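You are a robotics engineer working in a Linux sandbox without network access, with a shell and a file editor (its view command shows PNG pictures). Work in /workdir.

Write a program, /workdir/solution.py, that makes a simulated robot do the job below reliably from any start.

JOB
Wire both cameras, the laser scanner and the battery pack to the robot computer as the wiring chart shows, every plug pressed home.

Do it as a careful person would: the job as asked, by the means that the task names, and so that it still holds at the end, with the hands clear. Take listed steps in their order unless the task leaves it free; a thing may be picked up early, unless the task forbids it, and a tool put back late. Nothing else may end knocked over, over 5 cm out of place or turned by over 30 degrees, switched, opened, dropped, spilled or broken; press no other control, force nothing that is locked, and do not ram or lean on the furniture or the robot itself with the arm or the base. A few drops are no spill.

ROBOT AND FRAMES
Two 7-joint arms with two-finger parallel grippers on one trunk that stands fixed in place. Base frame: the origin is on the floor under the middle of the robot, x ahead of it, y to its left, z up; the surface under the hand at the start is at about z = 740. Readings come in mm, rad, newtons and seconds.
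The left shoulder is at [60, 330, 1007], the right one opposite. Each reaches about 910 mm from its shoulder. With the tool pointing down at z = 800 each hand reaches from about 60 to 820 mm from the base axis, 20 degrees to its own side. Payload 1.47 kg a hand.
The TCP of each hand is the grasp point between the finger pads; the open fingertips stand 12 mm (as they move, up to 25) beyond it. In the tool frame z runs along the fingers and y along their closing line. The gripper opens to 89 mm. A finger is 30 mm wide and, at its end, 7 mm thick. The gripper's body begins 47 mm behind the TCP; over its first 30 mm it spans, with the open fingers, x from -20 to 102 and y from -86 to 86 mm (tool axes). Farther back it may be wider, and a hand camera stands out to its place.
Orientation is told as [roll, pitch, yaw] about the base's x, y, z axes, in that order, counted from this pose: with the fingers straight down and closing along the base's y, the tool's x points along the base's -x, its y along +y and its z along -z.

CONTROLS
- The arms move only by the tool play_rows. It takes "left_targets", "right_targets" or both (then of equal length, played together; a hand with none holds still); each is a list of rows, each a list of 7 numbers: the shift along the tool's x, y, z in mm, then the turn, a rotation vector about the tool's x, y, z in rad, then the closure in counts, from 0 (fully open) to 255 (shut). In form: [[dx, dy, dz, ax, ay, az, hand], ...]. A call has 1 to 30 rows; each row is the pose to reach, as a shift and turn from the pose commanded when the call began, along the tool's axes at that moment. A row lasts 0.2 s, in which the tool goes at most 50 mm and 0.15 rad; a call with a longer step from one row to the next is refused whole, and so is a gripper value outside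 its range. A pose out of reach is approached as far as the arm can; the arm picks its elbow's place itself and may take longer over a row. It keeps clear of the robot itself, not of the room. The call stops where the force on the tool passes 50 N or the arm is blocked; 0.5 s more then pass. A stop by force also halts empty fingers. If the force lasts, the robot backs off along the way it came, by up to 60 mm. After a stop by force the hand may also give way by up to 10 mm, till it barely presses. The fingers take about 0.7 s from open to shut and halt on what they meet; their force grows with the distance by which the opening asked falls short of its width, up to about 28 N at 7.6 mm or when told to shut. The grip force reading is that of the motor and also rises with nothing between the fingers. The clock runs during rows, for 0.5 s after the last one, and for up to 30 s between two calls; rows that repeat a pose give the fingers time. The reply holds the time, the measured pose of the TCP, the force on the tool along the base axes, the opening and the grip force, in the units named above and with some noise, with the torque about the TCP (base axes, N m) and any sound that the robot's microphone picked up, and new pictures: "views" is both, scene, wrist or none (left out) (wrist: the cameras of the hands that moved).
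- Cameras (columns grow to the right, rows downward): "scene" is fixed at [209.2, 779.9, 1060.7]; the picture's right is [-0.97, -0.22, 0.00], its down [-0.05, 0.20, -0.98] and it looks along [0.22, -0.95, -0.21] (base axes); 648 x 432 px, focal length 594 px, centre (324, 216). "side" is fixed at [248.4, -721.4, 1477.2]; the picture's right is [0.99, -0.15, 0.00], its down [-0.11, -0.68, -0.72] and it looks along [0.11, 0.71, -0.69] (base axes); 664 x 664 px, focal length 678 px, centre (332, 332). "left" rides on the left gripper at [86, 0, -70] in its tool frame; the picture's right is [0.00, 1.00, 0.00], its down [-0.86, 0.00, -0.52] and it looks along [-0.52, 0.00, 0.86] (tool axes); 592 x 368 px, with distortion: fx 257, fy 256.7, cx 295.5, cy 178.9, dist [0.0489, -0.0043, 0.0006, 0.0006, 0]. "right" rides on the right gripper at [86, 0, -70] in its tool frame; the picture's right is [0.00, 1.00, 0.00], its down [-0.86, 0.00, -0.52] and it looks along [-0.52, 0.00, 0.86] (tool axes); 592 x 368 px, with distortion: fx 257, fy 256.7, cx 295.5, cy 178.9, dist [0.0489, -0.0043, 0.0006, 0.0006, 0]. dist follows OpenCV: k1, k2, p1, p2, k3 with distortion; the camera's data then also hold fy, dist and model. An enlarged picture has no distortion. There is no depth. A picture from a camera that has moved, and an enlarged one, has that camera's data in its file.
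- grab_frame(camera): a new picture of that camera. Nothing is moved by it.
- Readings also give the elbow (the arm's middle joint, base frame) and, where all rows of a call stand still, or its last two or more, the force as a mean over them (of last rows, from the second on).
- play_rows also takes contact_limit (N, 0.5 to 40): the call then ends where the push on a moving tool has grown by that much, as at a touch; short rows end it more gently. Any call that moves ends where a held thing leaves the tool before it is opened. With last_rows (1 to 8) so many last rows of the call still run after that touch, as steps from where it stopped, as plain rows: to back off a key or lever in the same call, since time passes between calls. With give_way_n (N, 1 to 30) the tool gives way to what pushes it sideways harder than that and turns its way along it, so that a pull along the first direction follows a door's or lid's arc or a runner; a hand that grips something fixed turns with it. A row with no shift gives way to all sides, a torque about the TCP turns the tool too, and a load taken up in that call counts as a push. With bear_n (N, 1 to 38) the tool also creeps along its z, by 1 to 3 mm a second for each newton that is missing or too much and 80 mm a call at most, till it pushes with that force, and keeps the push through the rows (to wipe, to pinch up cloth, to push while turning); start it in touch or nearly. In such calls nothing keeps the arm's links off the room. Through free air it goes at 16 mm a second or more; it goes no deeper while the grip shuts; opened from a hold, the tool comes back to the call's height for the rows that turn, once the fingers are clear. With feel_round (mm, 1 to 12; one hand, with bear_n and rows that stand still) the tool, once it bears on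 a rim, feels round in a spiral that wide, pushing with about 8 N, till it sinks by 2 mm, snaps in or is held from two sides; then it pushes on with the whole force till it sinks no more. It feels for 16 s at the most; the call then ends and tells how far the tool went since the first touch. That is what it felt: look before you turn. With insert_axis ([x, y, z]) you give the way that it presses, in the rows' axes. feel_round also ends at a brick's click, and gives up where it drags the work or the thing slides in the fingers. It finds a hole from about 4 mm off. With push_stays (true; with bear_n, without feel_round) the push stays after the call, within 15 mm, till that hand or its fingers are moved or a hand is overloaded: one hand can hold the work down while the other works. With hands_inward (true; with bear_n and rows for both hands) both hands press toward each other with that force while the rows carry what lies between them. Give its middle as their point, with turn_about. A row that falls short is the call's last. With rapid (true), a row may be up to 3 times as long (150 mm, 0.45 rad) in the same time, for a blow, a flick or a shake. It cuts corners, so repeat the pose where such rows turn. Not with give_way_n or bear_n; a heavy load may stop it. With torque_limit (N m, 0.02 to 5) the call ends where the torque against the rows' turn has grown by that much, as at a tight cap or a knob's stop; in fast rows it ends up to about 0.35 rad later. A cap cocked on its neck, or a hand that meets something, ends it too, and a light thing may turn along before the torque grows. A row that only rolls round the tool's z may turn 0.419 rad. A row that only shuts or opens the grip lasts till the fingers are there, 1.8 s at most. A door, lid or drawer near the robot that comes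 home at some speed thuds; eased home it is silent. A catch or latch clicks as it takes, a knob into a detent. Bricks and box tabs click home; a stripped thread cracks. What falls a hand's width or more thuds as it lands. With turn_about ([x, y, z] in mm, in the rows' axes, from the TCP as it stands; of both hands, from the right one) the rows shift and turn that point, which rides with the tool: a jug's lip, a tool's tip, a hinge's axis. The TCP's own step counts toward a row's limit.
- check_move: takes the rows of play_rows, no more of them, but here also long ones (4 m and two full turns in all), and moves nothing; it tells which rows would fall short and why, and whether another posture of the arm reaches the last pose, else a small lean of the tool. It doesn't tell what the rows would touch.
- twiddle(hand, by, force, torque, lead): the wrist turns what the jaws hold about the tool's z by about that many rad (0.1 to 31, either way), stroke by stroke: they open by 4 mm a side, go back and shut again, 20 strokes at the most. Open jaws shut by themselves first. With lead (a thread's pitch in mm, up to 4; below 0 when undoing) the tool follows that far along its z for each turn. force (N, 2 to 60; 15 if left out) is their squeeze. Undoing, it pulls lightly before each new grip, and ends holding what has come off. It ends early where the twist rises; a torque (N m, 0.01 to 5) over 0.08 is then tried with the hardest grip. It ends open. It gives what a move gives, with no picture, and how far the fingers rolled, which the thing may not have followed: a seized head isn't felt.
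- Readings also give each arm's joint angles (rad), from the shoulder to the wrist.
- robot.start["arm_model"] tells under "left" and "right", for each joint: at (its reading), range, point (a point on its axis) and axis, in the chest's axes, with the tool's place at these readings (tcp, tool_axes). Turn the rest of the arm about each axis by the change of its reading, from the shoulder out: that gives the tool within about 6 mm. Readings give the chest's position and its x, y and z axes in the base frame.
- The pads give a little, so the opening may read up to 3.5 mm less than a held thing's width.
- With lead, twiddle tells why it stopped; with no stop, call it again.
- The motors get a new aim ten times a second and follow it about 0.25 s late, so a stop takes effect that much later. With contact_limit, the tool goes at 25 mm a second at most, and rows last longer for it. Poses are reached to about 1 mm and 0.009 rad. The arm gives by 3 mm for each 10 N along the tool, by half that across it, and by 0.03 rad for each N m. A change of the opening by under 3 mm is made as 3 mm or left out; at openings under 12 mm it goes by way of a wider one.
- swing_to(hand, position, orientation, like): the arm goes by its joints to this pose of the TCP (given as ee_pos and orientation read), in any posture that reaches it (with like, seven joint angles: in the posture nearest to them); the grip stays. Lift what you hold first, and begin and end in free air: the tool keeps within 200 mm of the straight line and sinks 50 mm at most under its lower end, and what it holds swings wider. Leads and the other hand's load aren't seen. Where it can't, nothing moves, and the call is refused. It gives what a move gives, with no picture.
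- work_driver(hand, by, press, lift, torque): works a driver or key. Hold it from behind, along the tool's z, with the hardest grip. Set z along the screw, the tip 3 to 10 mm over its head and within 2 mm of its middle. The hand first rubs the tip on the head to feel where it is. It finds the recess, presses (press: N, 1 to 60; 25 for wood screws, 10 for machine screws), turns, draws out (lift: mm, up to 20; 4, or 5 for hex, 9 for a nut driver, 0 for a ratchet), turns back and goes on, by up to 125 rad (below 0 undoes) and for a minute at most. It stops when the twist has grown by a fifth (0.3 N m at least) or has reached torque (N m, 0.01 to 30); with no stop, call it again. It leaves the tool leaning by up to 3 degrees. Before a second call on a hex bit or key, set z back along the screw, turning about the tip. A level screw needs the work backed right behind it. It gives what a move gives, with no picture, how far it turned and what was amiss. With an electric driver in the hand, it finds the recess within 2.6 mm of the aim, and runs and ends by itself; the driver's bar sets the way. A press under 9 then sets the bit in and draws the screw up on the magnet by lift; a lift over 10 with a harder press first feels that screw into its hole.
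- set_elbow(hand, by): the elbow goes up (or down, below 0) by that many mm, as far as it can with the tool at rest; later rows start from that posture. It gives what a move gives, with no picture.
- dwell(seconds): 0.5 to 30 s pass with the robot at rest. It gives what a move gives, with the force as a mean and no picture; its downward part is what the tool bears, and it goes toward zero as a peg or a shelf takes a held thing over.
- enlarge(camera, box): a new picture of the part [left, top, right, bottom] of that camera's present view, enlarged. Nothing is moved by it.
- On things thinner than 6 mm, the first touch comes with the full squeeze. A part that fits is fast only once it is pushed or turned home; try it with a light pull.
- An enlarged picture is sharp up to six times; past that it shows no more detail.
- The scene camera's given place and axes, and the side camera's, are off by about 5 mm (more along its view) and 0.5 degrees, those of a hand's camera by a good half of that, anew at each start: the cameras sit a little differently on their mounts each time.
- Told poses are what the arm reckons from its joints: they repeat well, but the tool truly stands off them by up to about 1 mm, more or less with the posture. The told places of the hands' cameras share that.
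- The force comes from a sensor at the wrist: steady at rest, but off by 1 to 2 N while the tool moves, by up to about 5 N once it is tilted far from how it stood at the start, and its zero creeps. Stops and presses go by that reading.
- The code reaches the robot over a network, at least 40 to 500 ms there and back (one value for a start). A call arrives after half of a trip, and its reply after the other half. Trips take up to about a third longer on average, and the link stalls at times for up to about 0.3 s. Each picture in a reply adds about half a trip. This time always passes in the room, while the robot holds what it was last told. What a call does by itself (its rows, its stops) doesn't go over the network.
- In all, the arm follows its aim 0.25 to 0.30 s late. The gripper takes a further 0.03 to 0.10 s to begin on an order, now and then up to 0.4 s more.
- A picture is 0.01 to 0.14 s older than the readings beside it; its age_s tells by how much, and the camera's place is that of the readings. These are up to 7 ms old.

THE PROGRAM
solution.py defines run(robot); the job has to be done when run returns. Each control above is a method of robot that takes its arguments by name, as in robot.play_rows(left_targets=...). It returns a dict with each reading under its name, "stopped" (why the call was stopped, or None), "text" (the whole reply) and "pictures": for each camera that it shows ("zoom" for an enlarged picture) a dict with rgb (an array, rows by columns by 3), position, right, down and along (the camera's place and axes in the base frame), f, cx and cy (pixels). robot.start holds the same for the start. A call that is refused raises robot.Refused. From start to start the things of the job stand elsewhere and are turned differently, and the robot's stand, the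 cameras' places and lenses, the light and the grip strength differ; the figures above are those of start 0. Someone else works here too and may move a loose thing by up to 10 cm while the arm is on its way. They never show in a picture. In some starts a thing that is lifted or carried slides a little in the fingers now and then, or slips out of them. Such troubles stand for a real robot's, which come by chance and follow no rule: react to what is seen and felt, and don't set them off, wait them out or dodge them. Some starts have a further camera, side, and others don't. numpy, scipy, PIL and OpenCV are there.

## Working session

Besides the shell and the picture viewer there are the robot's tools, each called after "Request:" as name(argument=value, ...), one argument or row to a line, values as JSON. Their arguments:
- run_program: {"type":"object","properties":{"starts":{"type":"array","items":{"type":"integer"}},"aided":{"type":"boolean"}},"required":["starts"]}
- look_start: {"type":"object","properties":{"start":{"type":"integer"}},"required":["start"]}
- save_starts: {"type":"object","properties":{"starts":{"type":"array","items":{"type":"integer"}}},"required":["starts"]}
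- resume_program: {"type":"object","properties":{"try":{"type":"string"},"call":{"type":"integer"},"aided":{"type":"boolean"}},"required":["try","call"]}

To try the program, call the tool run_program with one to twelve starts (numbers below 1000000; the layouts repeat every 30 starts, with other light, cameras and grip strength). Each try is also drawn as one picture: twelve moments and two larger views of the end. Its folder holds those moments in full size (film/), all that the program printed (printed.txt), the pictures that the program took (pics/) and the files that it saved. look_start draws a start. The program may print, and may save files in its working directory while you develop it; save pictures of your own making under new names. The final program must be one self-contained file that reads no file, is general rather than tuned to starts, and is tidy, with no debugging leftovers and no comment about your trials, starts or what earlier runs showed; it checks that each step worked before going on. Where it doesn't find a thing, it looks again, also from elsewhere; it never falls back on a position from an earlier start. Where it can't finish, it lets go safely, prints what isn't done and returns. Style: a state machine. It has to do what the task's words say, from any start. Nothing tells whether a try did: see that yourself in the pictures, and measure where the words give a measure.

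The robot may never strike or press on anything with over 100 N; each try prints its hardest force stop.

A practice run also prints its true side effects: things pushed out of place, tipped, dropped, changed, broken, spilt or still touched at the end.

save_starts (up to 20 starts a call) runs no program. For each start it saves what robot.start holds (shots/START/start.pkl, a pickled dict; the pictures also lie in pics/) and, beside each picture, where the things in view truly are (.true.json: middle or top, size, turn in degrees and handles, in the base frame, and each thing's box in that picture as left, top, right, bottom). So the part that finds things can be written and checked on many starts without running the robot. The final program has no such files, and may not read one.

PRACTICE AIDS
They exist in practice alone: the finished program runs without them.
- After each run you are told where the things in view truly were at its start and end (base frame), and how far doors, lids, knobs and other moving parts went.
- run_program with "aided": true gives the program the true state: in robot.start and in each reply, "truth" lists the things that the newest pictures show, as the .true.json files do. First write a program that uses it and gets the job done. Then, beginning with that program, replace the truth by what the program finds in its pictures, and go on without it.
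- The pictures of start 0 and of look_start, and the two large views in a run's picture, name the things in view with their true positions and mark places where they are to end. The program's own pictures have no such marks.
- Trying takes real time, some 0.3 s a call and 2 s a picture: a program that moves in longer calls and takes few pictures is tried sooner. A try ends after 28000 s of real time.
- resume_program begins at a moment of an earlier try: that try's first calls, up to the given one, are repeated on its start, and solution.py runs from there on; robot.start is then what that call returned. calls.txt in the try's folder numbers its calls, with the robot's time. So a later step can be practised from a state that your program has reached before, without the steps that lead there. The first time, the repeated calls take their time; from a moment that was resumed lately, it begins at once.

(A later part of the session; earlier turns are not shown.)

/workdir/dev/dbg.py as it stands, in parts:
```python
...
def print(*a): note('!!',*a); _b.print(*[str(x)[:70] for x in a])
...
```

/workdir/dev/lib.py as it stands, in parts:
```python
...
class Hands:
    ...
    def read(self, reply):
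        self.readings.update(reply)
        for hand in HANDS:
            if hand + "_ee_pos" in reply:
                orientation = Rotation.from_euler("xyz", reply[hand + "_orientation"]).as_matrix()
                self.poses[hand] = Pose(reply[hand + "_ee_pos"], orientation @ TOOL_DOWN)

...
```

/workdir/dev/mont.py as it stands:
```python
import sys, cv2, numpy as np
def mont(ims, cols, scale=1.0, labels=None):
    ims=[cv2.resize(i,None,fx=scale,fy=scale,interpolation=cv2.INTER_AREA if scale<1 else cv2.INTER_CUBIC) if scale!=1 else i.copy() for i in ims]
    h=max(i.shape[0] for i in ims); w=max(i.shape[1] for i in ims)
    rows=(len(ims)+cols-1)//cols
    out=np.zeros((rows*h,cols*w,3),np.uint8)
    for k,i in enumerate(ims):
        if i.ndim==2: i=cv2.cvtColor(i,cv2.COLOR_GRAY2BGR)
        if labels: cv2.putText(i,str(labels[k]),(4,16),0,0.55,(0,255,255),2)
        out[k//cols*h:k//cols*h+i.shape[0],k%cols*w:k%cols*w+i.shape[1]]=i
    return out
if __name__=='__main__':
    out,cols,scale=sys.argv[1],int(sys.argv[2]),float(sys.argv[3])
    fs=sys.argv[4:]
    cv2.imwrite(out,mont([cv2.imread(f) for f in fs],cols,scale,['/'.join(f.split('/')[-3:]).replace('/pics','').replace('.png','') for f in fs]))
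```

```bash
cd /workdir; cat src/h_hands.py dev/dbg.py dev/guard.py dev/mk.sh dev/build.sh dev/show.sh; cat dev/tw.py
```

```text
# ---------------------------------------------------------------- driving the robot

# Postures with the hand high and in the clear, by way of which an arm can go round.
HUBS = np.array([[1.1, 0, 0, 1.9, 0, 0.8, 0], [1.1, 0, 0, 1.9, 1.6, 0.3, -1.6], [1.1, 0, 0, 1.9, -1.6, 0.3, 1.6]])


class Hitch(Exception):
    """A step did not work out; the message says how."""


class Hands:
    """The robot's two hands and their cameras."""

    def __init__(self, robot):
        self.robot, self.readings, self.poses = robot, {}, {}
        self.read(robot.start)
        self.aims = dict(self.poses)  # the commanded poses, from which rows count
        self.arms = {hand: Arm(robot.start, hand) for hand in HANDS}
        self.counts = dict.fromkeys(HANDS, 0)
        self.hubs = {hand: [self.joints(hand), *HUBS] for hand in HANDS}
        self.lenses = {hand: View(robot.start["pictures"][hand]) for hand in HANDS}
        self.mounts = {hand: self.pose(hand).inverse() * self.lenses[hand].camera for hand in HANDS}
        self.unsettled, self.sounds = set(), set()

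    def read(self, reply):
        self.readings.update(reply)
        for hand in HANDS:
            if hand + "_ee_pos" in reply:
                orientation = Rotation.from_euler("xyz", reply[hand + "_orientation"]).as_matrix()
                self.poses[hand] = Pose(reply[hand + "_ee_pos"], orientation @ TOOL_DOWN)

    def call(self, control, **arguments):
        try:
            reply = getattr(self.robot, control)(**arguments)
        except self.robot.Refused as refusal:
            raise Hitch(f"{control} was refused: {refusal}") from None
        self.read(reply)
        self.sounds.update(re.findall(r"\w+", " ".join(re.findall(r"heard:(.*)", reply["text"]))))
        return reply

    def pose(self, hand):
        return self.poses[hand]

    def joints(self, hand):
        return np.array(self.readings[hand + "_joint angles"])

    def gap(self, hand):
        return self.readings[hand + "_finger_gap"]

    def load(self, hand):
        """The force on the tool, and the torque about it in N m."""
        return np.array([self.readings[hand + "_contact_force"], self.readings[hand + "_moment"]])

    def rows(self, hand, steps, **options):
        targets = [[*map(float, step), self.counts[hand]] for step in steps]
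        reply = self.call("play_rows", **{hand + "_targets": targets}, **options)
        self.aims[hand] = self.pose(hand) if reply["stopped"] else self.aims[hand].nudged(np.array(steps[-1]))
        self.unsettled.clear()
        return reply

    def open_to(self, hand, gap):
        self.counts[hand] = int(np.clip(round((88.8 - gap) / 0.349), 0, 255))
        self.rows(hand, np.zeros((1, 6)))

    def shut(self, hand):
        self.counts[hand] = 255
        self.rows(hand, np.zeros((3, 6)))

    def slide(self, hand, *poses, stride=22.0, **options):
        """Go in straight lines through the poses; returns how far from the last the tool ends."""
        start, before, steps = self.aims[hand].inverse(), self.aims[hand], []
        for pose in poses:
            count = int(max(np.linalg.norm(pose.p - before.p) / stride, angle_between(pose.R, before.R) / 0.09)) + 1
            for k in range(1, count + 1):
                step = start * before.toward(pose, k / count)
                steps.append([*step.p, *turn_vector(step.R)])
            before = pose
        self.rows(hand, steps[:29] + steps[:29][-1:], **options)
        return np.linalg.norm(self.pose(hand).p - before.p)

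    def move(self, hand, *poses, **options):
        """Like slide, through what is to be free air."""
        miss = self.slide(hand, *poses, **options)
        if miss > 2.5 and not self.readings["stopped"]:
            self.aims[hand] = self.pose(hand)
            miss = self.slide(hand, poses[-1], **options)
        if miss > 6:
            raise Hitch(f"the {hand} hand ended {miss:.0f} mm short ({self.readings['stopped']})")

    def swing(self, hand, joints):
        """Swing the arm to a posture; returns whether the robot found a way there."""
        (p,), (R,), _, _ = self.arms[hand].forward(joints[None])
        orientation = Rotation.from_matrix(R @ TOOL_DOWN).as_euler("xyz")
        try:
            reply = self.call("swing_to", hand=hand, position=p.tolist(), orientation=orientation.tolist(),
                              like=joints.tolist())
        except Hitch:
            return False
        self.aims[hand] = self.pose(hand) if reply["stopped"] else Pose(p, R)
        self.unsettled.add(hand)
        if reply["stopped"] or np.linalg.norm(self.pose(hand).p - p) > 15:
            raise Hitch(f"the {hand} arm's swing was cut short ({reply['stopped']})")
        return True

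    def trace(self, hand, joints):
        """Lead the tool by rows along the way that a swing to a posture would take it."""
        places, orientations, _, _ = self.arms[hand].forward(np.linspace(self.joints(hand), joints, 4)[1:])
        self.move(hand, *map(Pose, places, orientations))

    def enlarge(self, hand, points, margin):
        """A picture from the hand's camera, at rest, of the points and a margin in mm round them."""
        if hand in self.unsettled:
            self.call("dwell", seconds=0.5)
            self.unsettled.clear()
        lens, points = self.lenses[hand], np.atleast_2d(points)
        lens.camera = self.pose(hand) * self.mounts[hand]
        pixels = np.clip(lens.project(points), 0, lens.size)
        half = np.ptp(pixels, axis=0) / 2 + margin * abs(lens.scale(points.mean(0)))
        half = lens.size * np.clip((half / lens.size).max(), 1 / 12, 1 / 2)
        middle = np.clip((pixels.max(0) + pixels.min(0)) / 2, half, lens.size - half)
        box = [int(round(v)) for v in (*(middle - half), *(middle + half))]
        picture = self.call("enlarge", camera=hand, box=box)["pictures"]["zoom"]
        return dict(picture, position=lens.camera.p, **dict(zip(("right", "down", "along"), lens.camera.R.T)))

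# ---------------------------------------------------------------- DEV LOGGING
import builtins as _b, sys as _sys, os as _os
BUDGET=(170,500)
np.set_printoptions(precision=1,suppress=True,linewidth=220)
_log=open('log.txt','w')
def note(*a): _b.print(*a,file=_log,flush=True)
def print(*a): note('!!',*a); _b.print(*[str(x)[:70] for x in a])
def _P(P): return f"p{P.p} d{(P.R[:,0]*100).round().astype(int)} roll{np.degrees(np.arctan2(P.R[2,1],P.R[2,2])):.0f}"
def _H(P):
    d=P.R[:,0]; return f"p{P.p} lean{np.degrees(np.arctan2(d[0],d[2])):.1f} yaw{np.degrees(d[1]):.1f} roll{(np.degrees(np.arctan2(P.R[1,2],-P.R[1,1]))+90)%180-90:.1f}"
def _T(J,L,P):
    c=P.p+P.R[:,0]*(L.depth-10)/2; T=[np.array(t['centre'])-c for t in J.hands.readings.get('truth') or [] if t['name']==L.name+' plug']
    return 'true-est'+str(min(T,key=np.linalg.norm)) if T else ''
_n=[0]
def _draw(name,v,L,P):
    k=1.0; im=np.clip(255*(v.rgb[:,:,::-1]/255.)**.75,0,255).astype(np.uint8).copy()
    if P is not None and v.scale(P.p)>0:
        pts,_=outline(v,L,P)
        for q in v.project(pts): cv2.circle(im,tuple(np.round(q*8).astype(int)),7,(0,255,255),-1,cv2.LINE_AA,3)
        cv2.polylines(im,[np.round(hull(v,P.apply(L.tip))[1]*8).astype(np.int32)],True,(255,0,0),1,cv2.LINE_AA,3)
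    _n[0]+=1; cv2.imwrite(f'd{_n[0]:03d}_{name}.jpg',im); return f'd{_n[0]:03d}'
def _keep(name,**k):
    def pk(x):
        if isinstance(x,Pose): return ('pose',x.p,x.R)
        if isinstance(x,View): return ('view',cv2.imencode('.png',x.rgb)[1],x.camera.p,x.camera.R,x.f,x.centre,x.covers)
        if isinstance(x,Lead): return ('lead',x.name)
        if isinstance(x,list): return [pk(y) for y in x]
        return x
    _pickle.dump({a:pk(b) for a,b in k.items()},open(f'k{_n[0]:03d}_{name}.pkl','wb'))
_fits=[]
_fp=fit_plug
def fit_plug(views,lead,pose,*a,**k):
    r=_fp(views,lead,pose,*a,**k); _fits.append((views,r,pose)); return r
def _wrap(cls,name,after):
    if not hasattr(cls,name): return
    f=getattr(cls,name)
    @functools.wraps(f)
    def g(self,*a,**k):
        _fits.clear() if cls is Job else None; t=_time.process_time()
        try: r=f(self,*a,**k)
        except Hitch:
            if cls is Job and _fits and self.task:
                v,(P,sh),P0=_fits[-1]; note('  fail',_draw('fail_'+name,v[0],self.task.lead,P),[x[1][1].round(2).tolist() for x in _fits][:6],_T(self,self.task.lead,P0))
                _keep('fail_'+name,views=v,lead=self.task.lead,before=P0,tool=self.hands.pose(self.task.hand),gap=self.hands.gap(self.task.hand),truth=self.hands.readings.get('truth')); _fits.clear()
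            raise
        after(self,r,_time.process_time()-t,*a,**k); return r
    setattr(cls,name,g)
def _call(s,r,t,control,**k):
    s.ncall=getattr(s,'ncall',0)+1
    if control in('play_rows','swing_to'):
        h=k.get('hand') or ('left' if 'left_targets' in k else 'right'); x=r['text']
        extra=[l for l in x.split('\n') if not l.startswith(('left','right','clock','chest','stops so far','stopped')) and l.strip()]
        note(f"    #{s.ncall} {control[:5]} {h[0]} t{r['clock']:.0f} p{np.array(r[h+'_ee_pos'])} q{s.joints(h)} F{np.array(r[h+'_contact_force'])} M{np.array(r[h+'_moment'])*100} gap{r[h+'_finger_gap']}",(r['stopped'] or '')[:90],' | '.join(extra)[:200])
_wrap(Hands,'call',_call)
_fpl=find_plug
def find_plug(views,lead,near):
    P=_fpl(views,lead,near)
    if P is None: note('  noplug',lead.name,near,[_draw('none',v,lead,None) for v in views]); _keep('none',views=views,lead=lead,near=near)
    else: note('  plug',lead.name,_P(P.shifted(-_J[0].rig.origin)),_fp(views,lead,P,(1,))[1].round(2).tolist(),_T(_J[0],lead,P),[_draw('far',v,lead,P) for v in views][0]); _keep('far',views=views,lead=lead,near=near,pose=P)
    return P
_lu=lies_under; _lun={}
def lies_under(view,lead,other,place):
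    r=_lu(view,lead,other,place)
    if id(view) not in _lun: _lun[id(view)]=(view,_draw('meet',view,None,None)); _keep('meet',views=[view],place=place)
    if r: note('  under',lead.name,other.name,_lun[id(view)][1])
    return r
_wrap(Job,'uppermost',lambda s,r,t,l: len(l)>1 and note('UPPER',[x.name for x in r],'of',len(l)))
def _pt(s,r,t,*a):
    _pickle.dump(dict(origin=s.rig.origin,home=s.home,lead=s.lead.name,plugs=[(p.p,p.R,n) for p,n in s.plugs[s.lead]],q={h:s.hands.joints(h) for h in HANDS},front=np.uint8(2*(s.ground(s.views).heights[90:410,380:1000]-BENCH).clip(0,120))),open(f'p{s.hands.ncall:03d}_{s.lead.name}.pkl','wb'))
    p=r and r.plans[0]; lead=s.lead
    note(f'#{s.hands.ncall} TASK',lead.name,'NONE' if r is None else f"{r.socket} {'STANDING ' if r.standing else ''}{r.hand} y{r.plug.p[1]-s.rig.origin[1]:.0f} plan{p.cost:.1f} grasp{p.option.cost:.1f} {p.option.style} {_H(p.option.tool.inverse()*r.plug)}",f'cpu{t:.1f}')
_wrap(Job,'plan_task',_pt); _wrap(Job,'plan_fetch',_pt); _wrap(Job,'plan_hoist',_pt)
def _ap(s,r,t):
    k=s.task; v,(P,sh),P0=_fits[-1]; note(' close',_P(k.plug.shifted(-s.rig.origin)),f'cost{k.grasp.cost:.1f}',k.grasp.style,_H(k.grasp.tool.inverse()*k.plug),sh.round(2).tolist(),_T(s,k.lead,k.plug),_draw('close',v[0],k.lead,k.plug))
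    _keep('close',views=v,lead=k.lead,before=P0,pose=P,truth=s.hands.readings.get('truth'))
_wrap(Job,'approach',_ap)
def _mh(s,r,t):
    k=s.task; T=s.hands.pose(k.hand); P=T*k.held; v=_fits[0][0][0]; note(' held',_H(k.held),'area',pad_touch(k.lead,k.held)[0],'gap',s.hands.gap(k.hand),_fp([v],k.lead,P,(1,))[1].round(2).tolist(),_T(s,k.lead,P),_draw('held',v,k.lead,P))
    _keep('held',views=[v],lead=k.lead,before=_fits[0][2],pose=P,tool=T,gap=s.hands.gap(k.hand),truth=s.hands.readings.get('truth'))
_wrap(Job,'measure_hold',_mh)
def _ss(s,r,t,*a): note(' sockets',len(r),'origin',s.rig.origin,*([n+str(p-s.rig.socket(n)) for n,p in r.items()] if len(a[1])==1 else [s.rig.mount_error(h).p for h in HANDS]))
_wrap(Job,'sight_sockets',_ss)
_fs=find_standing
def find_standing(views,lead,socket):
    P=_fs(views,lead,socket); S=seated(lead,socket); Q=P or S
    note('  standing',lead.name,None if P is None else P.p-S.p,_fp(views,lead,Q,(1,))[1].round(2).tolist(),_T(_J[0],lead,S),[_draw('stand',v,lead,Q) for v in views][0]); return P
def _F(s): return s.hands.load(s.task.hand)[0]
def _tip(s):
    k=s.task; a=k.entry.away(); return ((s.hands.pose(k.hand)*k.held).apply(k.lead.nose)-k.hole)@np.array([a,np.cross(EZ,a),EZ]).T
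_steps=[]
def _pr(s,r,t): _steps.clear(); _steps.append(('at',_tip(s),_F(s)))
_wrap(Job,'probe',_pr)
def _sl(h,r,t,*a,**k):
    s=_J[0]
    if k.get('stride')==2 and s.task.held and s.task.entry: _steps.append(('',_tip(s),_F(s)))
_wrap(Hands,'slide',_sl)
def _ps(s,r,t):
    k=s.task; a=k.entry.away(); M=np.array([a,np.cross(EZ,a),EZ]).T; f0=_steps[0][2] if _steps[0][0] else 0*_steps[0][2]
    note(' press',k.pecks,r.__name__,'SNAP' if 'snap' in s.hands.sounds else '','at',_steps[0][1],' '.join('%.1f@%.0f'%(-p[2],(f-f0)[2]) for _,p,f in _steps[1:]),'end',_steps[-1][1][:2],((_steps[-1][2]-f0)@M)[:2]); _steps.clear()
_wrap(Job,'press',_ps); _wrap(Job,'push_home',lambda s,r,t:(note(' PUSH_HOME',s.task.socket in s.home),_ps(s,r,t)))
def _sw(h,r,t,hand,q):
    if not r: note(' REFUSED',hand,np.round(h.joints(hand),2).tolist(),np.round(q,2).tolist())
_wrap(Hands,'swing',_sw)
def _cr(s,r,t): k=s.task; note(' entry head%.0f'%np.degrees(k.entry.heading),'away',k.entry.away()[:2],'cost%.1f'%k.entry.cost)
_wrap(Job,'carry',_cr)
def _in(s,r,t): note('INSPECT home',sorted(s.home))
_wrap(Job,'inspect',_in)
_wrap(Job,'calibrate',lambda s,r,t:_pickle.dump(s.rig.__dict__,open('rig.pkl','wb')))
for _nm in ('search','fetch','hoist','lay_down'): _wrap(Job,_nm,lambda s,r,t,n=_nm: note(f'#{s.hands.ncall} DONE',n))
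def _rw(s,r,t,hand,*a,**k): note('    # off',s.pose(hand).p-s.aims[hand].p)
_wrap(Hands,'rows',_rw); _wrap(Hands,'enlarge',_rw)
BUDGET=(950,2700)
_J=[]
def main(robot):
    _J.append(Job(robot))
    try: _J[0].run()
    except Exception:
        import traceback; note(traceback.format_exc()); _b.print(traceback.format_exc()[-300:])


# ---------------------------------------------------------------- DEV GUARD
import time as _time, pickle as _pickle
class OutOfBudget(BaseException):
    pass
class Guard:
    def __init__(s, robot, calls=400, secs=900):
        s._r=robot; s._n=0; s._calls=calls; s._secs=secs; s._t=_time.time(); s.start=robot.start; s.Refused=robot.Refused; s.spent={}
    def __getattr__(s,name):
        f=getattr(s._r,name)
        def call(**kw):
            s._n+=1
            if s._n>s._calls or _time.time()-s._t>s._secs: raise OutOfBudget()
            t=_time.time()
            try: return f(**kw)
            finally:
                e=s.spent.setdefault(name,[0,0]); e[0]+=1; e[1]=round(e[1]+_time.time()-t,1)
        return call
def run(robot):
    g=Guard(robot,*BUDGET)

    try: main(g)
    except OutOfBudget: print('OUT OF BUDGET')
    note('real',round(_time.time()-g._t),'cpu',round(_time.process_time()),g.spent)
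#!/bin/bash
cd /workdir; ./dev/build.sh dev/lib.py; ./dev/build.sh solution.py dev/dbg.py "$@" dev/guard.py; python dev/undef.py dev/lib.py; python dev/undef.py solution.py
#!/bin/bash
# usage: build.sh out extra...
cd /workdir; out=$1; shift; cat src/[a-y]_*.py "$@" > $out
#!/bin/bash
# show.sh run starts...
r=$1; shift
for s in "$@"; do echo "=== $s"; grep -v '^    #' /workdir/runs/${r}_start$s/log.txt | grep -v '^ held\|^ close\|^ sockets\|^/workdir\|^ entry' | sed 's/ cpu.*//; s/ p\[[^]]*\] lean.*//; s/  */ /g; s/\[ /[/g; s/ \]/]/g' | sed '/^ plug/s/ true-est\[[^]]*\]//; /^ standing/s/ true-est\[[^]]*\]//; s/ back_out / MISS /; s/ release SNAP/ SNAP/' | cut -c1-160; done
import glob,re,collections
seen=collections.defaultdict(list)
for d in sorted(glob.glob('/workdir/runs/0[1-3]*_start*')):
    try: L=open(d+'/log.txt').read().split('\n')
    except: continue
    if not any(l.startswith('UPPER') and l.endswith('of 4') for l in L): continue
    c=collections.Counter()
    for l in L:
        if l.startswith('UPPER'): break
        if l.startswith('  under'): c[tuple(x[0] for x in l.split()[1:3])]+=1
    n=len(open(d+'/calls.txt').readlines()); s=int(d.split('start')[1])
    seen[s%30].append(f"{d.split('/')[-1][:3]}:{s} n{n} "+','.join(f'{a}<{b}:{k}' for (a,b),k in c.items()))
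for k in sorted(seen): print(k,' | '.join(seen[k][-3:]))
```

```bash
cd /workdir; python dev/tw.py | cut -c1-220; ls runs | grep -E "start(5|35|65|95)$"; ls shots/95 shots/95/pics 2>/dev/null; dev/show.sh 031 95 | head -50
```

```text
0 031:90 n408 
1 031:91 n491 
2 031:92 n370 
3 030:3 n840 r<g:4,o<p:2 | 031:93 n418 r<g:4,o<p:2
4 031:94 n948 
5 018:65 n816 r<o:7,o<r:8 | 030:5 n806 o<r:10,r<o:8 | 031:95 n943 r<o:4,o<r:6
6 018:66 n485 g<r:6,o<r:6 | 031:96 n481 g<r:6,o<r:6
7 018:67 n428  | 031:97 n423 
8 018:68 n523  | 031:98 n416 
9 018:69 n391 o<p:2 | 031:99 n490 o<p:2
10 018:70 n510  | 023:70 n380 
11 018:71 n376 
12 023:72 n575 p<o:2 | 030:12 n870 p<o:3
13 023:73 n383 o<p:2
14 023:74 n395 
15 023:75 n407 o<g:4
16 023:76 n383 
17 023:77 n391 r<g:4 | 030:17 n1022 r<g:4
18 023:78 n370 
19 023:79 n455 o<g:4
20 024:80 n402 
21 023:51 n425  | 024:81 n559  | 030:21 n996 
22 024:82 n385 
23 024:83 n415 
24 024:84 n415 g<o:8,o<r:8
25 024:85 n515 
26 024:86 n444 
27 024:87 n438 o<g:2
28 024:88 n407 o<g:2
29 024:89 n588 o<p:2
010_start5
011_start5
017_start65
018_start65
030_start5
031_start95
033_start95
shots/95:
pics
start.pkl

shots/95/pics:
000_left.json
000_left.png
000_left.true.json
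000_right.json
000_right.png
000_right.true.json
000_scene.json
000_scene.png
000_scene.true.json
000_side.json
000_side.png
000_side.true.json
=== 95
 under red orange d001
 under orange red d001
 under red orange d002
 under orange red d002
 under orange red d003
 under orange red d004
 under red orange d005
 under orange red d005
 under red orange d006
 under orange red d006
UPPER ['red', 'green', 'purple'] of 4
 plug red p[-107.5 212.3 746.] d[-3 100 0] roll-2 [0.94, 0.97] d007
 plug red p[-118.9 -77.1 746.8] d[10 -100 -1] roll3 [0.81, 0.75] d009
#40 TASK red 12 V left y-77 plan15.9 grasp12.3 (1, 35)
 plug green p[-145. -148. 747.] d[3 -100 1] roll0 [0.75, 0.63] d011
 plug green p[-154. 183.6 746.1] d[-3 100 1] roll-0 [0.96, 0.96] d013
#44 TASK green NET right y-148 plan7.1 grasp0.9 (-1, 80)
 press 1 SNAP at [-0.2 0.5 2.4] 2.4@3 3.0@5 3.9@6 6.6@6 7.1@8 7.8@11 8.3@13 8.7@15 12.4@12 12.4@18 end [-0. 0.1] [1.1 0.2]
 plug green p[-143. 160.2 750.1] d[-88 47 -4] roll89 [0.61, 0.62] d018
#88 TASK green LASER left y160 plan26.8 grasp2.0 (1, 55)
 REFUSED left [1.31, 0.41, -1.18, 2.18, 0.57, 0.83, 2.01] [1.99, -0.59, -1.95, 2.22, 0.05, 0.53, 1.76]
 REFUSED left [0.85, 0.42, -0.96, 2.12, 1.18, 1.02, 1.04] [2.0, -1.11, -1.94, 1.82, -0.04, 0.94, 1.45]
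 press 1 SNAP at [-0.8 0.2 2.9] 2.0@3 3.3@6 6.2@5 6.7@8 7.3@13 7.4@15 7.7@19 8.8@20 10.2@20 12.8@22 end [-1.6 -0.] [-0.1 0.6]
 under red orange d023
 under orange red d023
 under red orange d024
 under orange red d024
 under red orange d025
 under orange red d025
 under red orange d026
 under orange red d026
UPPER ['red', 'orange', 'purple'] of 3
 plug red p[-118.3 -76.6 747.] d[10 -100 -1] roll3 [0.61, 0.51] d027
 plug red p[-106.9 212.7 747.1] d[-2 100 0] roll-2 [0.38, 0.59] d029
#139 TASK red 12 V left y-77 plan17.9 grasp12.3 (1, 35)
 plug orange p[-131. 96.5 746.4] d[-6 100 -2] roll0 [0.48, 0.62] d031
 plug orange p[-112.5 -272.4 746.3] d[9 -100 1] roll1 [0.74, 0.58] d033
#143 TASK orange LEFT left y97 plan10.3 grasp2.9 (1, 45)
 press 1 SNAP at [0.3 0.1 2.5] 1.5@3 2.6@6 2.8@8 4.1@10 5.1@14 9.1@9 9.1@15 9.3@19 end [0.6 0.1] [0.9 0.1]
 plug orange p[-74.1 -58.1 745.9] d[-32 -95 0] roll0 [0.55, 0.43] d038
#182 TASK orange CAM B left y-58 plan56.3 grasp48.1 (1, 55)
 plug orange p[-73.9 -57.9 745.6] d[-32 -95 -1] roll-0 [0.48, 0.35] d040
#192 TASK orange CAM B left y-58 plan64.9 grasp56.7 (1, 55)
#192 TASK orange None left y-58 plan4.3 grasp2.2 ()
#192 DONE search
#199 DONE fetch
#203 DONE lay_down
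 plug orange p[-191.8 150.5 746.5] d[-98 -19 -7] roll-1 [0.88, 0.93] d042
#213 TASK orange CAM B left y150 plan4.0 grasp0.1 (-1, 72)
```

Request:
look_start(
  start=95,
)

```text
clock: 0.0
left_ee_pos: [417.1, 199.9, 1017.8]
left_orientation: [0.0, 0.0, 0.0]
left_contact_force: [0.0, 0.0, 0.0]
left_moment: [0.0, 0.0, 0.0]
left_finger_gap: 88.7
left_grasp_force: 0.0
left_joint angles: [1.475, -0.597, -0.901, 2.203, -0.468, 1.363, -2.37]
left_elbow: [87.0, 471.0, 1268.0]
right_ee_pos: [453.1, -95.9, 1020.4]
right_orientation: [0.0, 0.0, 0.0]
right_contact_force: [0.0, 0.0, 0.0]
right_moment: [0.0, 0.0, 0.0]
right_finger_gap: 88.7
right_grasp_force: 0.1
right_joint angles: [0.461, -0.07, 0.073, 1.965, 0.005, 1.246, -2.608]
right_elbow: [87.0, -312.1, 1302.9]
chest position: [0.1, 0.0, 1006.9]
chest axes: [[1.0, 0.0004, 0.0], [-0.0004, 1.0, 0.0], [0.0, 0.0, 1.0]]
pictures: runs/034_start95/pics/000_scene.png, runs/034_start95/pics/000_right.png, runs/034_start95/pics/000_left.png, runs/034_start95/pics/000_side.png
```

View /workdir/runs/034_start95/pics/000_side.png

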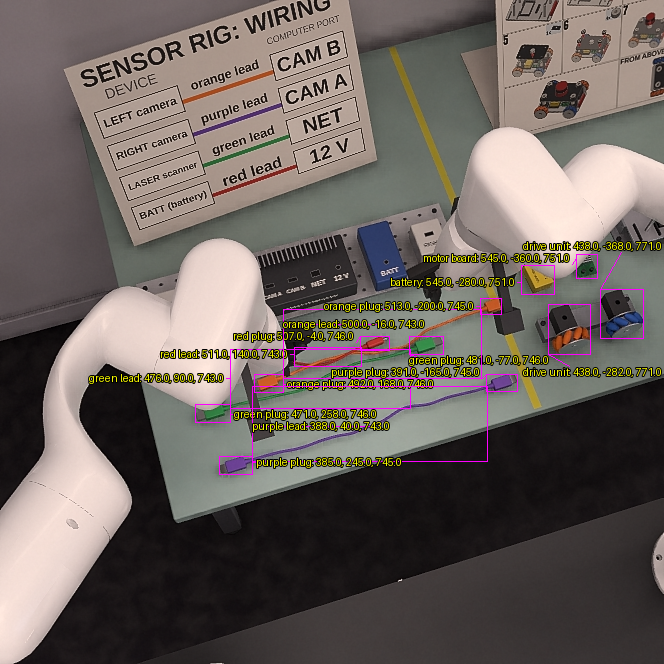

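```bash
cd /workdir; ls runs/031_start95 | head -20; python dev/mont.py /tmp/m.png 3 0.7 runs/031_start95/d00[1-6]_meet.jpg; dev/show.sh 031 95 | sed -n 50,110p
```

```text
calls.txt
d001_meet.jpg
d002_meet.jpg
d003_meet.jpg
d004_meet.jpg
d005_meet.jpg
d006_meet.jpg
d007_far.jpg
d008_far.jpg
d009_far.jpg
d010_far.jpg
d011_far.jpg
d012_far.jpg
d013_far.jpg
d014_far.jpg
d015_close.jpg
d016_held.jpg
d017_held.jpg
d018_far.jpg
d019_far.jpg
#213 TASK orange CAM B left y150 plan4.0 grasp0.1 (-1, 72)
 press 1 SNAP at [0. -0.5 2.5] 2.1@3 3.5@5 3.9@8 5.4@10 6.2@11 10.6@10 10.6@13 10.6@16 10.8@21 end [-0.5 0.3] [0.9 -0.6]
UPPER ['red', 'purple'] of 2
 plug red p[-22.1 107.1 785.2] d[33 -94 -4] roll1 [0.8, 0.8] d047
#254 TASK red NONE
 plug purple p[-239.3 173.6 746.2] d[-1 100 1] roll0 [0.67, 0.88] d049
 plug purple p[-233.4 -237.7 746.5] d[1 -100 0] roll-0 [0.96, 0.95] d051
#258 TASK purple RIGHT right y-238 plan7.3 grasp0.1 (-1, 72)
 press 1 SNAP at [-0.3 -0.1 2.5] 1.4@3 2.0@6 3.3@8 3.6@10 4.6@13 5.0@16 9.0@12 9.0@18 end [-0.3 0.5] [-0.4 0.3]
 plug purple p[-172.7 33.7 745.3] d[-78 63 0] roll0 [0.96, 0.97] d056
#301 TASK purple CAM A right y34 plan3.5 grasp0.1 (-1, 72)
 press 1 SNAP at [0. 0.3 2.5] 0.7@4 1.4@5 1.7@8 2.7@9 3.5@11 4.0@14 4.3@14 4.4@17 8.0@15 8.4@18 end [-0.4 0.4] [-1. -0.9]
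 plug red p[-21.3 106.6 785.2] d[35 -93 -3] roll1 [0.68, 0.71] d061
#342 TASK red NONE
 plug red p[-21.7 106.6 785.] d[36 -93 -3] roll2 [0.92, 0.88] d063
 noplug red [541.2 357. 746.] ['d065', 'd066']
#354 TASK red NONE
#354 TASK red NONE
#354 TASK red None left y275 plan15.3 grasp0.6 ()
#354 DONE search
#362 DONE fetch
 REFUSED left [2.17, -0.22, -2.06, 2.33, -0.5, 0.57, 1.57] [1.47, 0.23, -1.18, 2.39, 0.0, 0.44, 0.61]
 REFUSED left [2.25, -0.25, -1.96, 2.34, -0.79, 0.61, 1.18] [1.29, 0.23, -0.86, 2.27, -0.17, 0.61, 0.06]
 REFUSED left [2.44, -0.42, -1.94, 2.2, -0.92, 0.9, 0.57] [0.95, 0.32, -0.43, 2.03, -0.08, 0.89, -0.74]
 REFUSED left [2.66, -0.66, -1.94, 1.97, -0.88, 1.2, -0.21] [0.58, 0.48, -0.01, 1.71, 0.04, 1.19, -1.57]
 REFUSED left [2.82, -0.93, -1.9, 1.66, -0.78, 1.44, -1.03] [0.24, 0.72, 0.41, 1.44, 0.13, 1.38, -2.32]
#371 DONE lay_down
 plug red p[-177.7 -65.2 748.5] d[10 100 2] roll41 [0.35, 0.33] d067
 plug red p[-131.8 -17.6 749.] d[70 71 -3] roll-39 [0.56, 0.68] d069
#382 TASK red BATT right y-18 plan3.8 grasp0.0 (-1, 72)
 press 1 SNAP at [-0.7 -0.1 3.] 0.9@4 2.0@6 2.9@8 3.5@10 4.2@13 8.9@10 8.9@14 8.9@18 end [-0. -0.] [0.4 0.5]
 plug red p[-77.1 -79.2 747.4] d[-90 -42 -8] roll-3 [0.84, 0.87] d074
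#420 TASK red 12 V left y-79 plan35.7 grasp21.4 (-1, 80)
 plug red p[-77. -79.1 747.3] d[-90 -42 -7] roll-1 [0.76, 0.85] d076
#431 TASK red 12 V left y-79 plan35.7 grasp21.4 (-1, 80)
#431 TASK red None left y-79 plan4.6 grasp3.6 ()
#431 DONE search
#438 DONE fetch
#441 DONE lay_down
 standing red None [0.0, 0.02] d078
 plug red p[-83.6 -113.1 746.6] d[-89 -46 0] roll-2 [0.76, 0.8] d080
#452 TASK red 12 V left y-113 plan36.6 grasp21.4 (-1, 80)
 plug red p[-83.1 -113.3 746.7] d[-89 -46 0] roll-0 [0.59, 0.69] d082
#463 TASK red 12 V left y-113 plan49.7 grasp34.5 (-1, 80)
#463 TASK red None left y-113 plan1.1 grasp0.0 ()
#463 DONE search
#471 DONE fetch
#474 DONE lay_down
 standing red None [0.0, 0.01] d084
 plug red p[-83.6 -112.4 746.1] d[-88 -47 0] roll-2 [0.74, 0.81] d086
#485 TASK red 12 V left y-112 plan49.7 grasp34.5 (-1, 80)
 plug red p[-83.5 -112.3 746.4] d[-88 -47 0] roll-1 [0.58, 0.66] d088
#496 TASK red 12 V left y-112 plan49.7 grasp34.5 (-1, 80)
#496 TASK red None left y-104 plan7.8 grasp6.8 ()
#496 DONE search
#503 DONE fetch
#506 DONE lay_down
 standing red None [0.0, 0.02] d090
 plug red p[-84.8 -107.5 746.3] d[-92 -40 0] roll-2 [0.71, 0.8] d092
#517 TASK red 12 V left y-107 plan36.1 grasp21.4 (-1, 80)
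 plug red p[-85. -107.4 746.3] d[-91 -40 0] roll-1 [0.7, 0.78] d094
```

View /tmp/m.png

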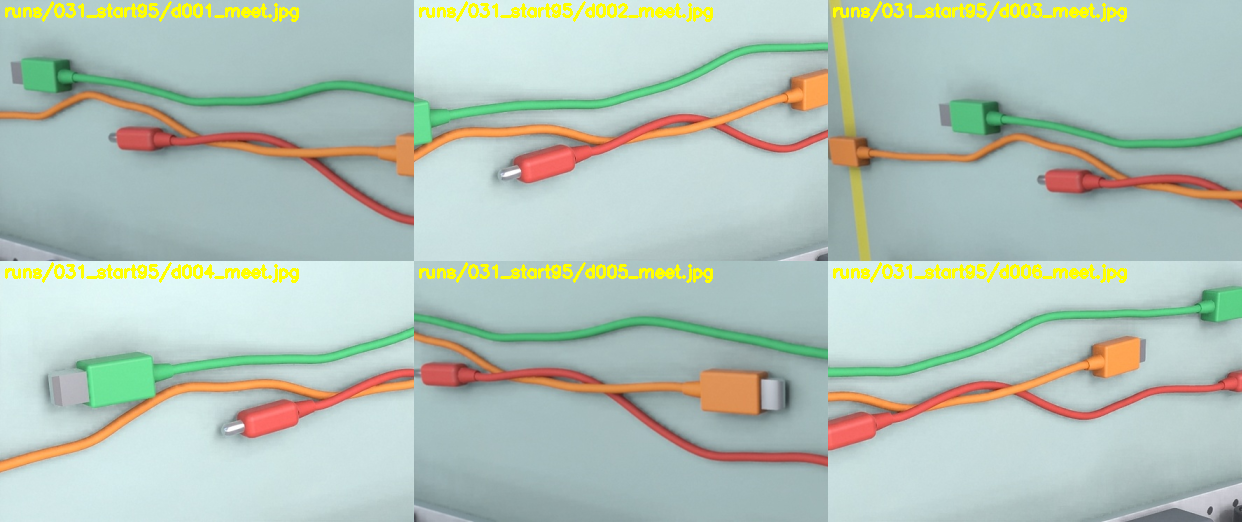

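```bash
cd /workdir; cat > dev/tw2.py <<'E'
import glob,re,collections
tot=0
for d in sorted(glob.glob('/workdir/runs/0[1-3]*_start*')):
    try: L=open(d+'/log.txt').read().split('\n')
    except: continue
    c=collections.Counter(); k=0
    for l in L:
        if l.startswith('UPPER'):
            tot+=1; k+=1
            if any(c[b,a] for a,b in list(c)): print(d.split('/')[-1],k,l,dict(c))
            c=collections.Counter()
        if l.startswith('  under'): c[tuple(x[0] for x in l.split()[1:3])]+=1
print(tot)
E
python dev/tw2.py | cut -c1-200; dev/show.sh 030 5 | grep -v '^ plug\|^ under\|REFUSED\|standing' | cut -c1-110 | head -60
```

```text
018_start65 1 UPPER ['red', 'green', 'purple'] of 4 {('r', 'o'): 7, ('o', 'r'): 8}
018_start65 2 UPPER ['red', 'orange', 'purple'] of 3 {('r', 'o'): 4, ('o', 'r'): 4}
030_start3 3 UPPER ['red'] of 3 {('o', 'r'): 8, ('p', 'r'): 8, ('o', 'p'): 5, ('p', 'o'): 4, ('r', 'o'): 1, ('r', 'p'): 1}
030_start5 1 UPPER ['red', 'green', 'purple'] of 4 {('o', 'r'): 10, ('r', 'o'): 8}
030_start5 2 UPPER ['orange', 'purple'] of 3 {('r', 'o'): 10, ('o', 'r'): 6}
031_start95 1 UPPER ['red', 'green', 'purple'] of 4 {('r', 'o'): 4, ('o', 'r'): 6}
031_start95 2 UPPER ['red', 'orange', 'purple'] of 3 {('r', 'o'): 4, ('o', 'r'): 4}
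138
=== 5
UPPER ['red', 'green', 'purple'] of 4
#44 TASK red 12 V left y-77 plan15.8 grasp12.3 (1, 35)
#48 TASK green NET right y-148 plan7.2 grasp0.9 (-1, 80)
 press 1 SNAP at [-0.3 -0.1 2.2] 2.1@3 3.5@5 6.0@4 6.8@7 7.3@9 7.7@11 7.8@12 12.4@11 12.6@16 12.5@17 end [0.2 
#92 TASK green LASER left y160 plan26.9 grasp2.1 (1, 55)
#107 TASK green NET left y-18 plan3.2 grasp0.1 (1, 45)
#107 DONE search
#119 DONE hoist
#123 DONE lay_down
#134 TASK green LASER left y48 plan9.3 grasp2.6 (-1, 62)
 press 1 SNAP at [-0. 0.1 2.] 3.1@0 4.3@4 5.7@6 8.3@6 8.6@8 9.6@12 9.6@14 10.4@16 14.0@14 14.1@17 end [0.1 -0.
#178 TASK green NET right y-54 plan8.9 grasp2.6 (-1, 80)
 press 1 SNAP at [-0.3 0.1 2.9] 1.8@2 3.0@4 3.4@6 6.0@5 6.6@9 7.4@10 7.6@13 12.2@10 12.2@14 12.2@16 12.3@21 en
UPPER ['orange', 'purple'] of 3
#236 TASK orange LEFT left y96 plan10.7 grasp2.9 (1, 45)
#249 TASK orange CAM B right y-274 plan6.0 grasp2.3 (1, 35)
#249 DONE search
#261 DONE hoist
#268 DONE lay_down
UPPER ['red', 'orange'] of 3
#286 TASK red BATT right y-209 plan9.6 grasp0.7 (-1, 80)
 press 1 SNAP at [-0.4 0. 2.6] 1.3@4 2.0@5 3.1@7 3.9@10 4.2@12 8.8@9 8.9@12 8.9@18 end [0.9 0.] [0.9 1.1]
#328 TASK red 12 V right y33 plan2.5 grasp0.1 (-1, 72)
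#342 TASK red BATT right y-126 plan4.7 grasp0.3 (-1, 72)
#342 DONE search
#356 DONE hoist
#360 DONE lay_down
#372 TASK red BATT left y-85 plan18.2 grasp13.8 (-1, 80)
#384 TASK red BATT left y-85 plan17.6 grasp13.8 (-1, 80)
#384 DONE search
!! take: the fingers have too little of the red plug
#400 DONE lay_down
#412 TASK red 12 V right y95 plan10.0 grasp3.4 (1, 35)
 press 1 SNAP at [-0.1 -0.2 2.2] 1.2@3 2.3@5 2.6@7 3.8@8 4.2@9 4.9@13 9.5@15 9.6@12 9.6@17 end [0.3 0.3] [-0.4
#452 TASK red BATT right y-147 plan7.1 grasp0.9 (-1, 72)
 press 1 SNAP at [-0.1 -0.3 2.6] 1.4@4 2.2@5 3.4@8 3.7@9 4.3@12 4.8@14 8.9@11 8.8@17 end [1.1 0.2] [0.8 0.4]
UPPER ['orange'] of 2
#502 TASK orange LEFT left y162 plan8.4 grasp1.4 (1, 45)
 press 1 MISS at [0.1 -0.2 1.9] 2.0@3 3.0@6 3.1@9 3.1@14 end [-0.2 -0.3] [1.5 -0.6]
 press 2 SNAP at [1.4 -0.6 2.6] 1.1@2 2.9@5 3.1@9 4.7@10 5.4@13 9.7@10 9.8@14 9.7@19 end [-0. -0.2] [0.4 0.5]
#549 TASK orange CAM B left y-44 plan3.9 grasp0.1 (-1, 72)
 press 1 SNAP at [-0.1 0.3 2.2] 2.8@2 3.9@5 4.6@7 6.0@9 6.4@12 6.8@14 11.1@12 11.1@16 11.2@20 end [-0.2 -0.5] 
#592 TASK purple RIGHT right y-240 plan7.2 grasp0.1 (-1, 72)
 press 1 SNAP at [-0.6 -0.3 2.2] 1.4@4 1.9@5 2.3@9 3.6@10 4.4@12 9.0@9 8.9@12 9.1@15 9.1@21 end [0. 0.9] [1.4 
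#636 TASK purple CAM A right y37 plan3.7 grasp0.1 (-1, 72)
#652 TASK purple RIGHT right y-205 plan6.3 grasp0.5 (-1, 72)
#652 DONE search
#666 DONE hoist
#671 DONE lay_down
#683 TASK purple RIGHT right y-48 plan5.6 grasp0.1 (-1, 72)
 press 1 SNAP at [-0.2 0.5 2.7] 0.9@5 1.3@7 1.9@9 3.0@10 3.9@12 8.2@8 8.1@13 8.2@16 8.2@20 end [0.4 0.5] [1. 0
#726 TASK purple CAM A left y30 plan7.9 grasp0.1 (-1, 72)
 press 1 SNAP at [0. -0.4 2.4] 1.5@4 3.0@5 3.7@7 4.7@8 5.1@11 5.9@13 6.4@15 10.2@13 10.5@17 end [0.4 -1.3] [1.
INSPECT home ['12 V', 'BATT', 'CAM A', 'CAM B', 'LASER', 'LEFT', 'NET', 'RIGHT']
!! All eight plugs are home.
real 1248
```

```bash
cd /workdir; dev/show.sh 031 95 | sed -n '110,200p' | grep -v 'standing\|REFUSED' | cut -c1-120; ls runs/031_start95/film; sed -n 1,114p src/b_geom.py | grep -n "def \|class " 
```

```text
 plug red p[-85. -107.4 746.3] d[-91 -40 0] roll-1 [0.7, 0.78] d094
#528 TASK red 12 V left y-107 plan36.0 grasp21.4 (-1, 80)
#528 TASK red None left y-57 plan8.0 grasp1.0 ()
#528 DONE search
#540 DONE fetch
#546 DONE lay_down
INSPECT home ['CAM A', 'CAM B', 'LASER', 'LEFT', 'RIGHT']
UPPER ['red', 'green'] of 2
 plug red p[-104.1 -96.6 748.6] d[3 100 4] roll59 [0.81, 0.73] d120
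 plug red p[-85.3 -120.7 753.2] d[64 -67 -38] roll-23 [0.73, 0.86] d122
#593 TASK red BATT left y-121 plan5.6 grasp2.3 (1, 55)
 press 1 press at [0.1 -0.2 2.5] 1.8@2 3.1@4 3.5@6 3.6@9 3.8@10 4.2@14 4.2@16 end [1.5 0.1] [1.2 -0.9]
 press 1 press at [1.3 -0.2 -3.8] 3.7@10 3.8@12 end [1.2 -0.2] [1.2 -0.7]
 press 1 MISS at [0.9 -0.1 -3.6] 3.8@10 3.8@11 end [0.9 -0.1] [-0.5 0.9]
 press 2 SNAP at [1.3 0. 2.3] 1.8@2 2.5@4 3.2@6 4.3@8 4.7@11 5.1@13 5.3@15 5.6@17 11.7@14 11.8@18 end [1.9 -0.3] [0.5 0.
UPPER ['red', 'green'] of 2
 plug red p[-57.7 -60.1 752.2] d[-43 82 -38] roll2 [0.64, 0.76] d133
#660 TASK red 12 V right y-60 plan10.9 grasp5.3 (1, 45)
#662 TASK green NET STANDING left y-16 plan3.7 grasp0.6 (1, 45)
 press 0 push_home at [-0.3 0.2 -9.6] 9.9@10 10.6@11 11.6@12 end [-0.3 0.] [0.3 -1.5]
 PUSH_HOME True
 press 0 release at [-0.9 -0.4 -11.2] 11.8@7 12.3@9 12.2@12 12.3@14 12.4@18 12.4@20 12.4@24 12.5@26 12.5@30 12.5@33 12.6
 plug red p[-50.3 -57.7 752.4] d[-19 89 -41] roll-6 [0.38, 0.46] d141
#703 TASK red 12 V right y-58 plan27.9 grasp22.3 (1, 35)
 plug red p[-50.2 -57.6 752.8] d[-20 90 -39] roll1 [0.64, 0.74] d143
#717 TASK red BATT right y-128 plan6.8 grasp0.9 (-1, 72)
#717 DONE search
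#731 DONE hoist
#736 DONE lay_down
 plug red p[-196.6 121.5 749.1] d[9 100 1] roll46 [0.49, 0.63] d149
 plug red p[-158.9 24. 748.6] d[39 -92 0] roll70 [0.69, 0.68] d151
#748 TASK red 12 V left y24 plan5.8 grasp1.9 (1, 35)
 press 1 SNAP at [-0.4 0.2 2.6] 0.8@6 2.6@5 3.1@8 3.9@9 4.7@10 5.4@14 5.7@15 9.7@13 9.6@18 end [1.5 0.3] [0.9 -0.1]
 plug red p[-48.6 -77.1 753.2] d[-12 -92 -38] roll-34 [0.54, 0.41] d156
#787 TASK red BATT left y-77 plan43.3 grasp39.4 (1, 35)
 plug red p[-48.2 -77. 753.2] d[-11 -92 -38] roll60 [0.35, 0.31] d158
#799 TASK red BATT right y-77 plan48.8 grasp45.8 (-1, 72)
#799 TASK red None right y-115 plan2.9 grasp0.0 ()
#799 DONE search
!! fetch: the fingers did not shut on the red lead
 plug red p[-48.9 -76.4 753.5] d[-10 -92 -38] roll-38 [0.75, 0.69] d160
#816 TASK red BATT left y-76 plan43.1 grasp39.4 (1, 35)
 plug red p[-48.9 -76.6 753.5] d[-9 -92 -39] roll55 [0.62, 0.53] d162
#828 TASK red BATT left y-77 plan40.1 grasp36.8 (1, 35)
#828 TASK red None left y-98 plan9.9 grasp0.5 ()
#828 DONE search
#836 DONE fetch
#840 DONE lay_down
INSPECT home ['CAM A', 'CAM B', 'LASER', 'LEFT', 'NET', 'RIGHT']
 plug red p[-27.4 -48.5 795.8] d[93 -35 -9] roll0 [0.75, 0.65] d188
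 plug red p[-133.5 -144.8 748.6] d[-100 5 0] roll-29 [0.85, 0.88] d190
#888 TASK red 12 V right y-48 plan12.7 grasp2.3 (1, 63)
 press 1 SNAP at [0.6 -0.2 2.2] 1.6@3 2.1@5 3.4@8 3.9@11 4.3@14 4.8@16 5.4@18 5.8@21 9.2@19 end [-1.9 0.1] [-0.9 -0.8]
 plug red p[-58.7 -155.6 749.1] d[-86 48 -17] roll6 [0.9, 0.84] d195
#927 TASK red BATT right y-156 plan83.1 grasp67.3 (1, 55)
 plug red p[-58.7 -155.4 749.1] d[-86 48 -17] roll2 [0.86, 0.94] d197
#939 TASK red BATT right y-155 plan83.2 grasp67.3 (1, 55)
#939 TASK red None right y-120 plan11.4 grasp2.2 ()
#939 DONE search
!! OUT OF BUDGET
real 1453
00_0s.png
01_45s.png
02_78s.png
03_129s.png
04_206s.png
05_286s.png
06_439s.png
07_571s.png
08_706s.png
09_871s.png
10_1018s.png
11_1231s.png
9:def unit(v):
14:def turn(vector):
18:def turn_vector(matrix):
22:def angle_between(a, b):
28:class Pose:
31:    def __init__(self, p, R):
34:    def __mul__(self, other):
37:    def inverse(self):
40:    def apply(self, points):
43:    def shifted(self, by):
46:    def nudged(self, step):
50:    def toward(self, other, share):
55:class View:
58:    def __init__(self, picture, mount_error=None):
71:    def project(self, points):
79:    def rays(self, pixels):
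87:    def on_level(self, pixels, z):
91:    def scale(self, point):
95:    def shows(self, pixels, margin=0):
99:def sample(image, pixels):
110:def level_grid(xs, ys, z):
```

```bash
cd /workdir; python dev/mont.py /tmp/m.png 3 0.7 runs/031_start95/d0{74,80,81}_far.jpg runs/031_start95/d1{56,57,95}_far.jpg; ls runs/031_start95/pics | sed -n '1,400p' | awk 'NR%40==0' | head -20
```

```text
045_zoom.png
125_zoom.png
192_zoom.png
294_zoom.png
388_zoom.png
475_zoom.png
543_zoom.png
619_zoom.png
643_zoom.png
721_zoom.png
```

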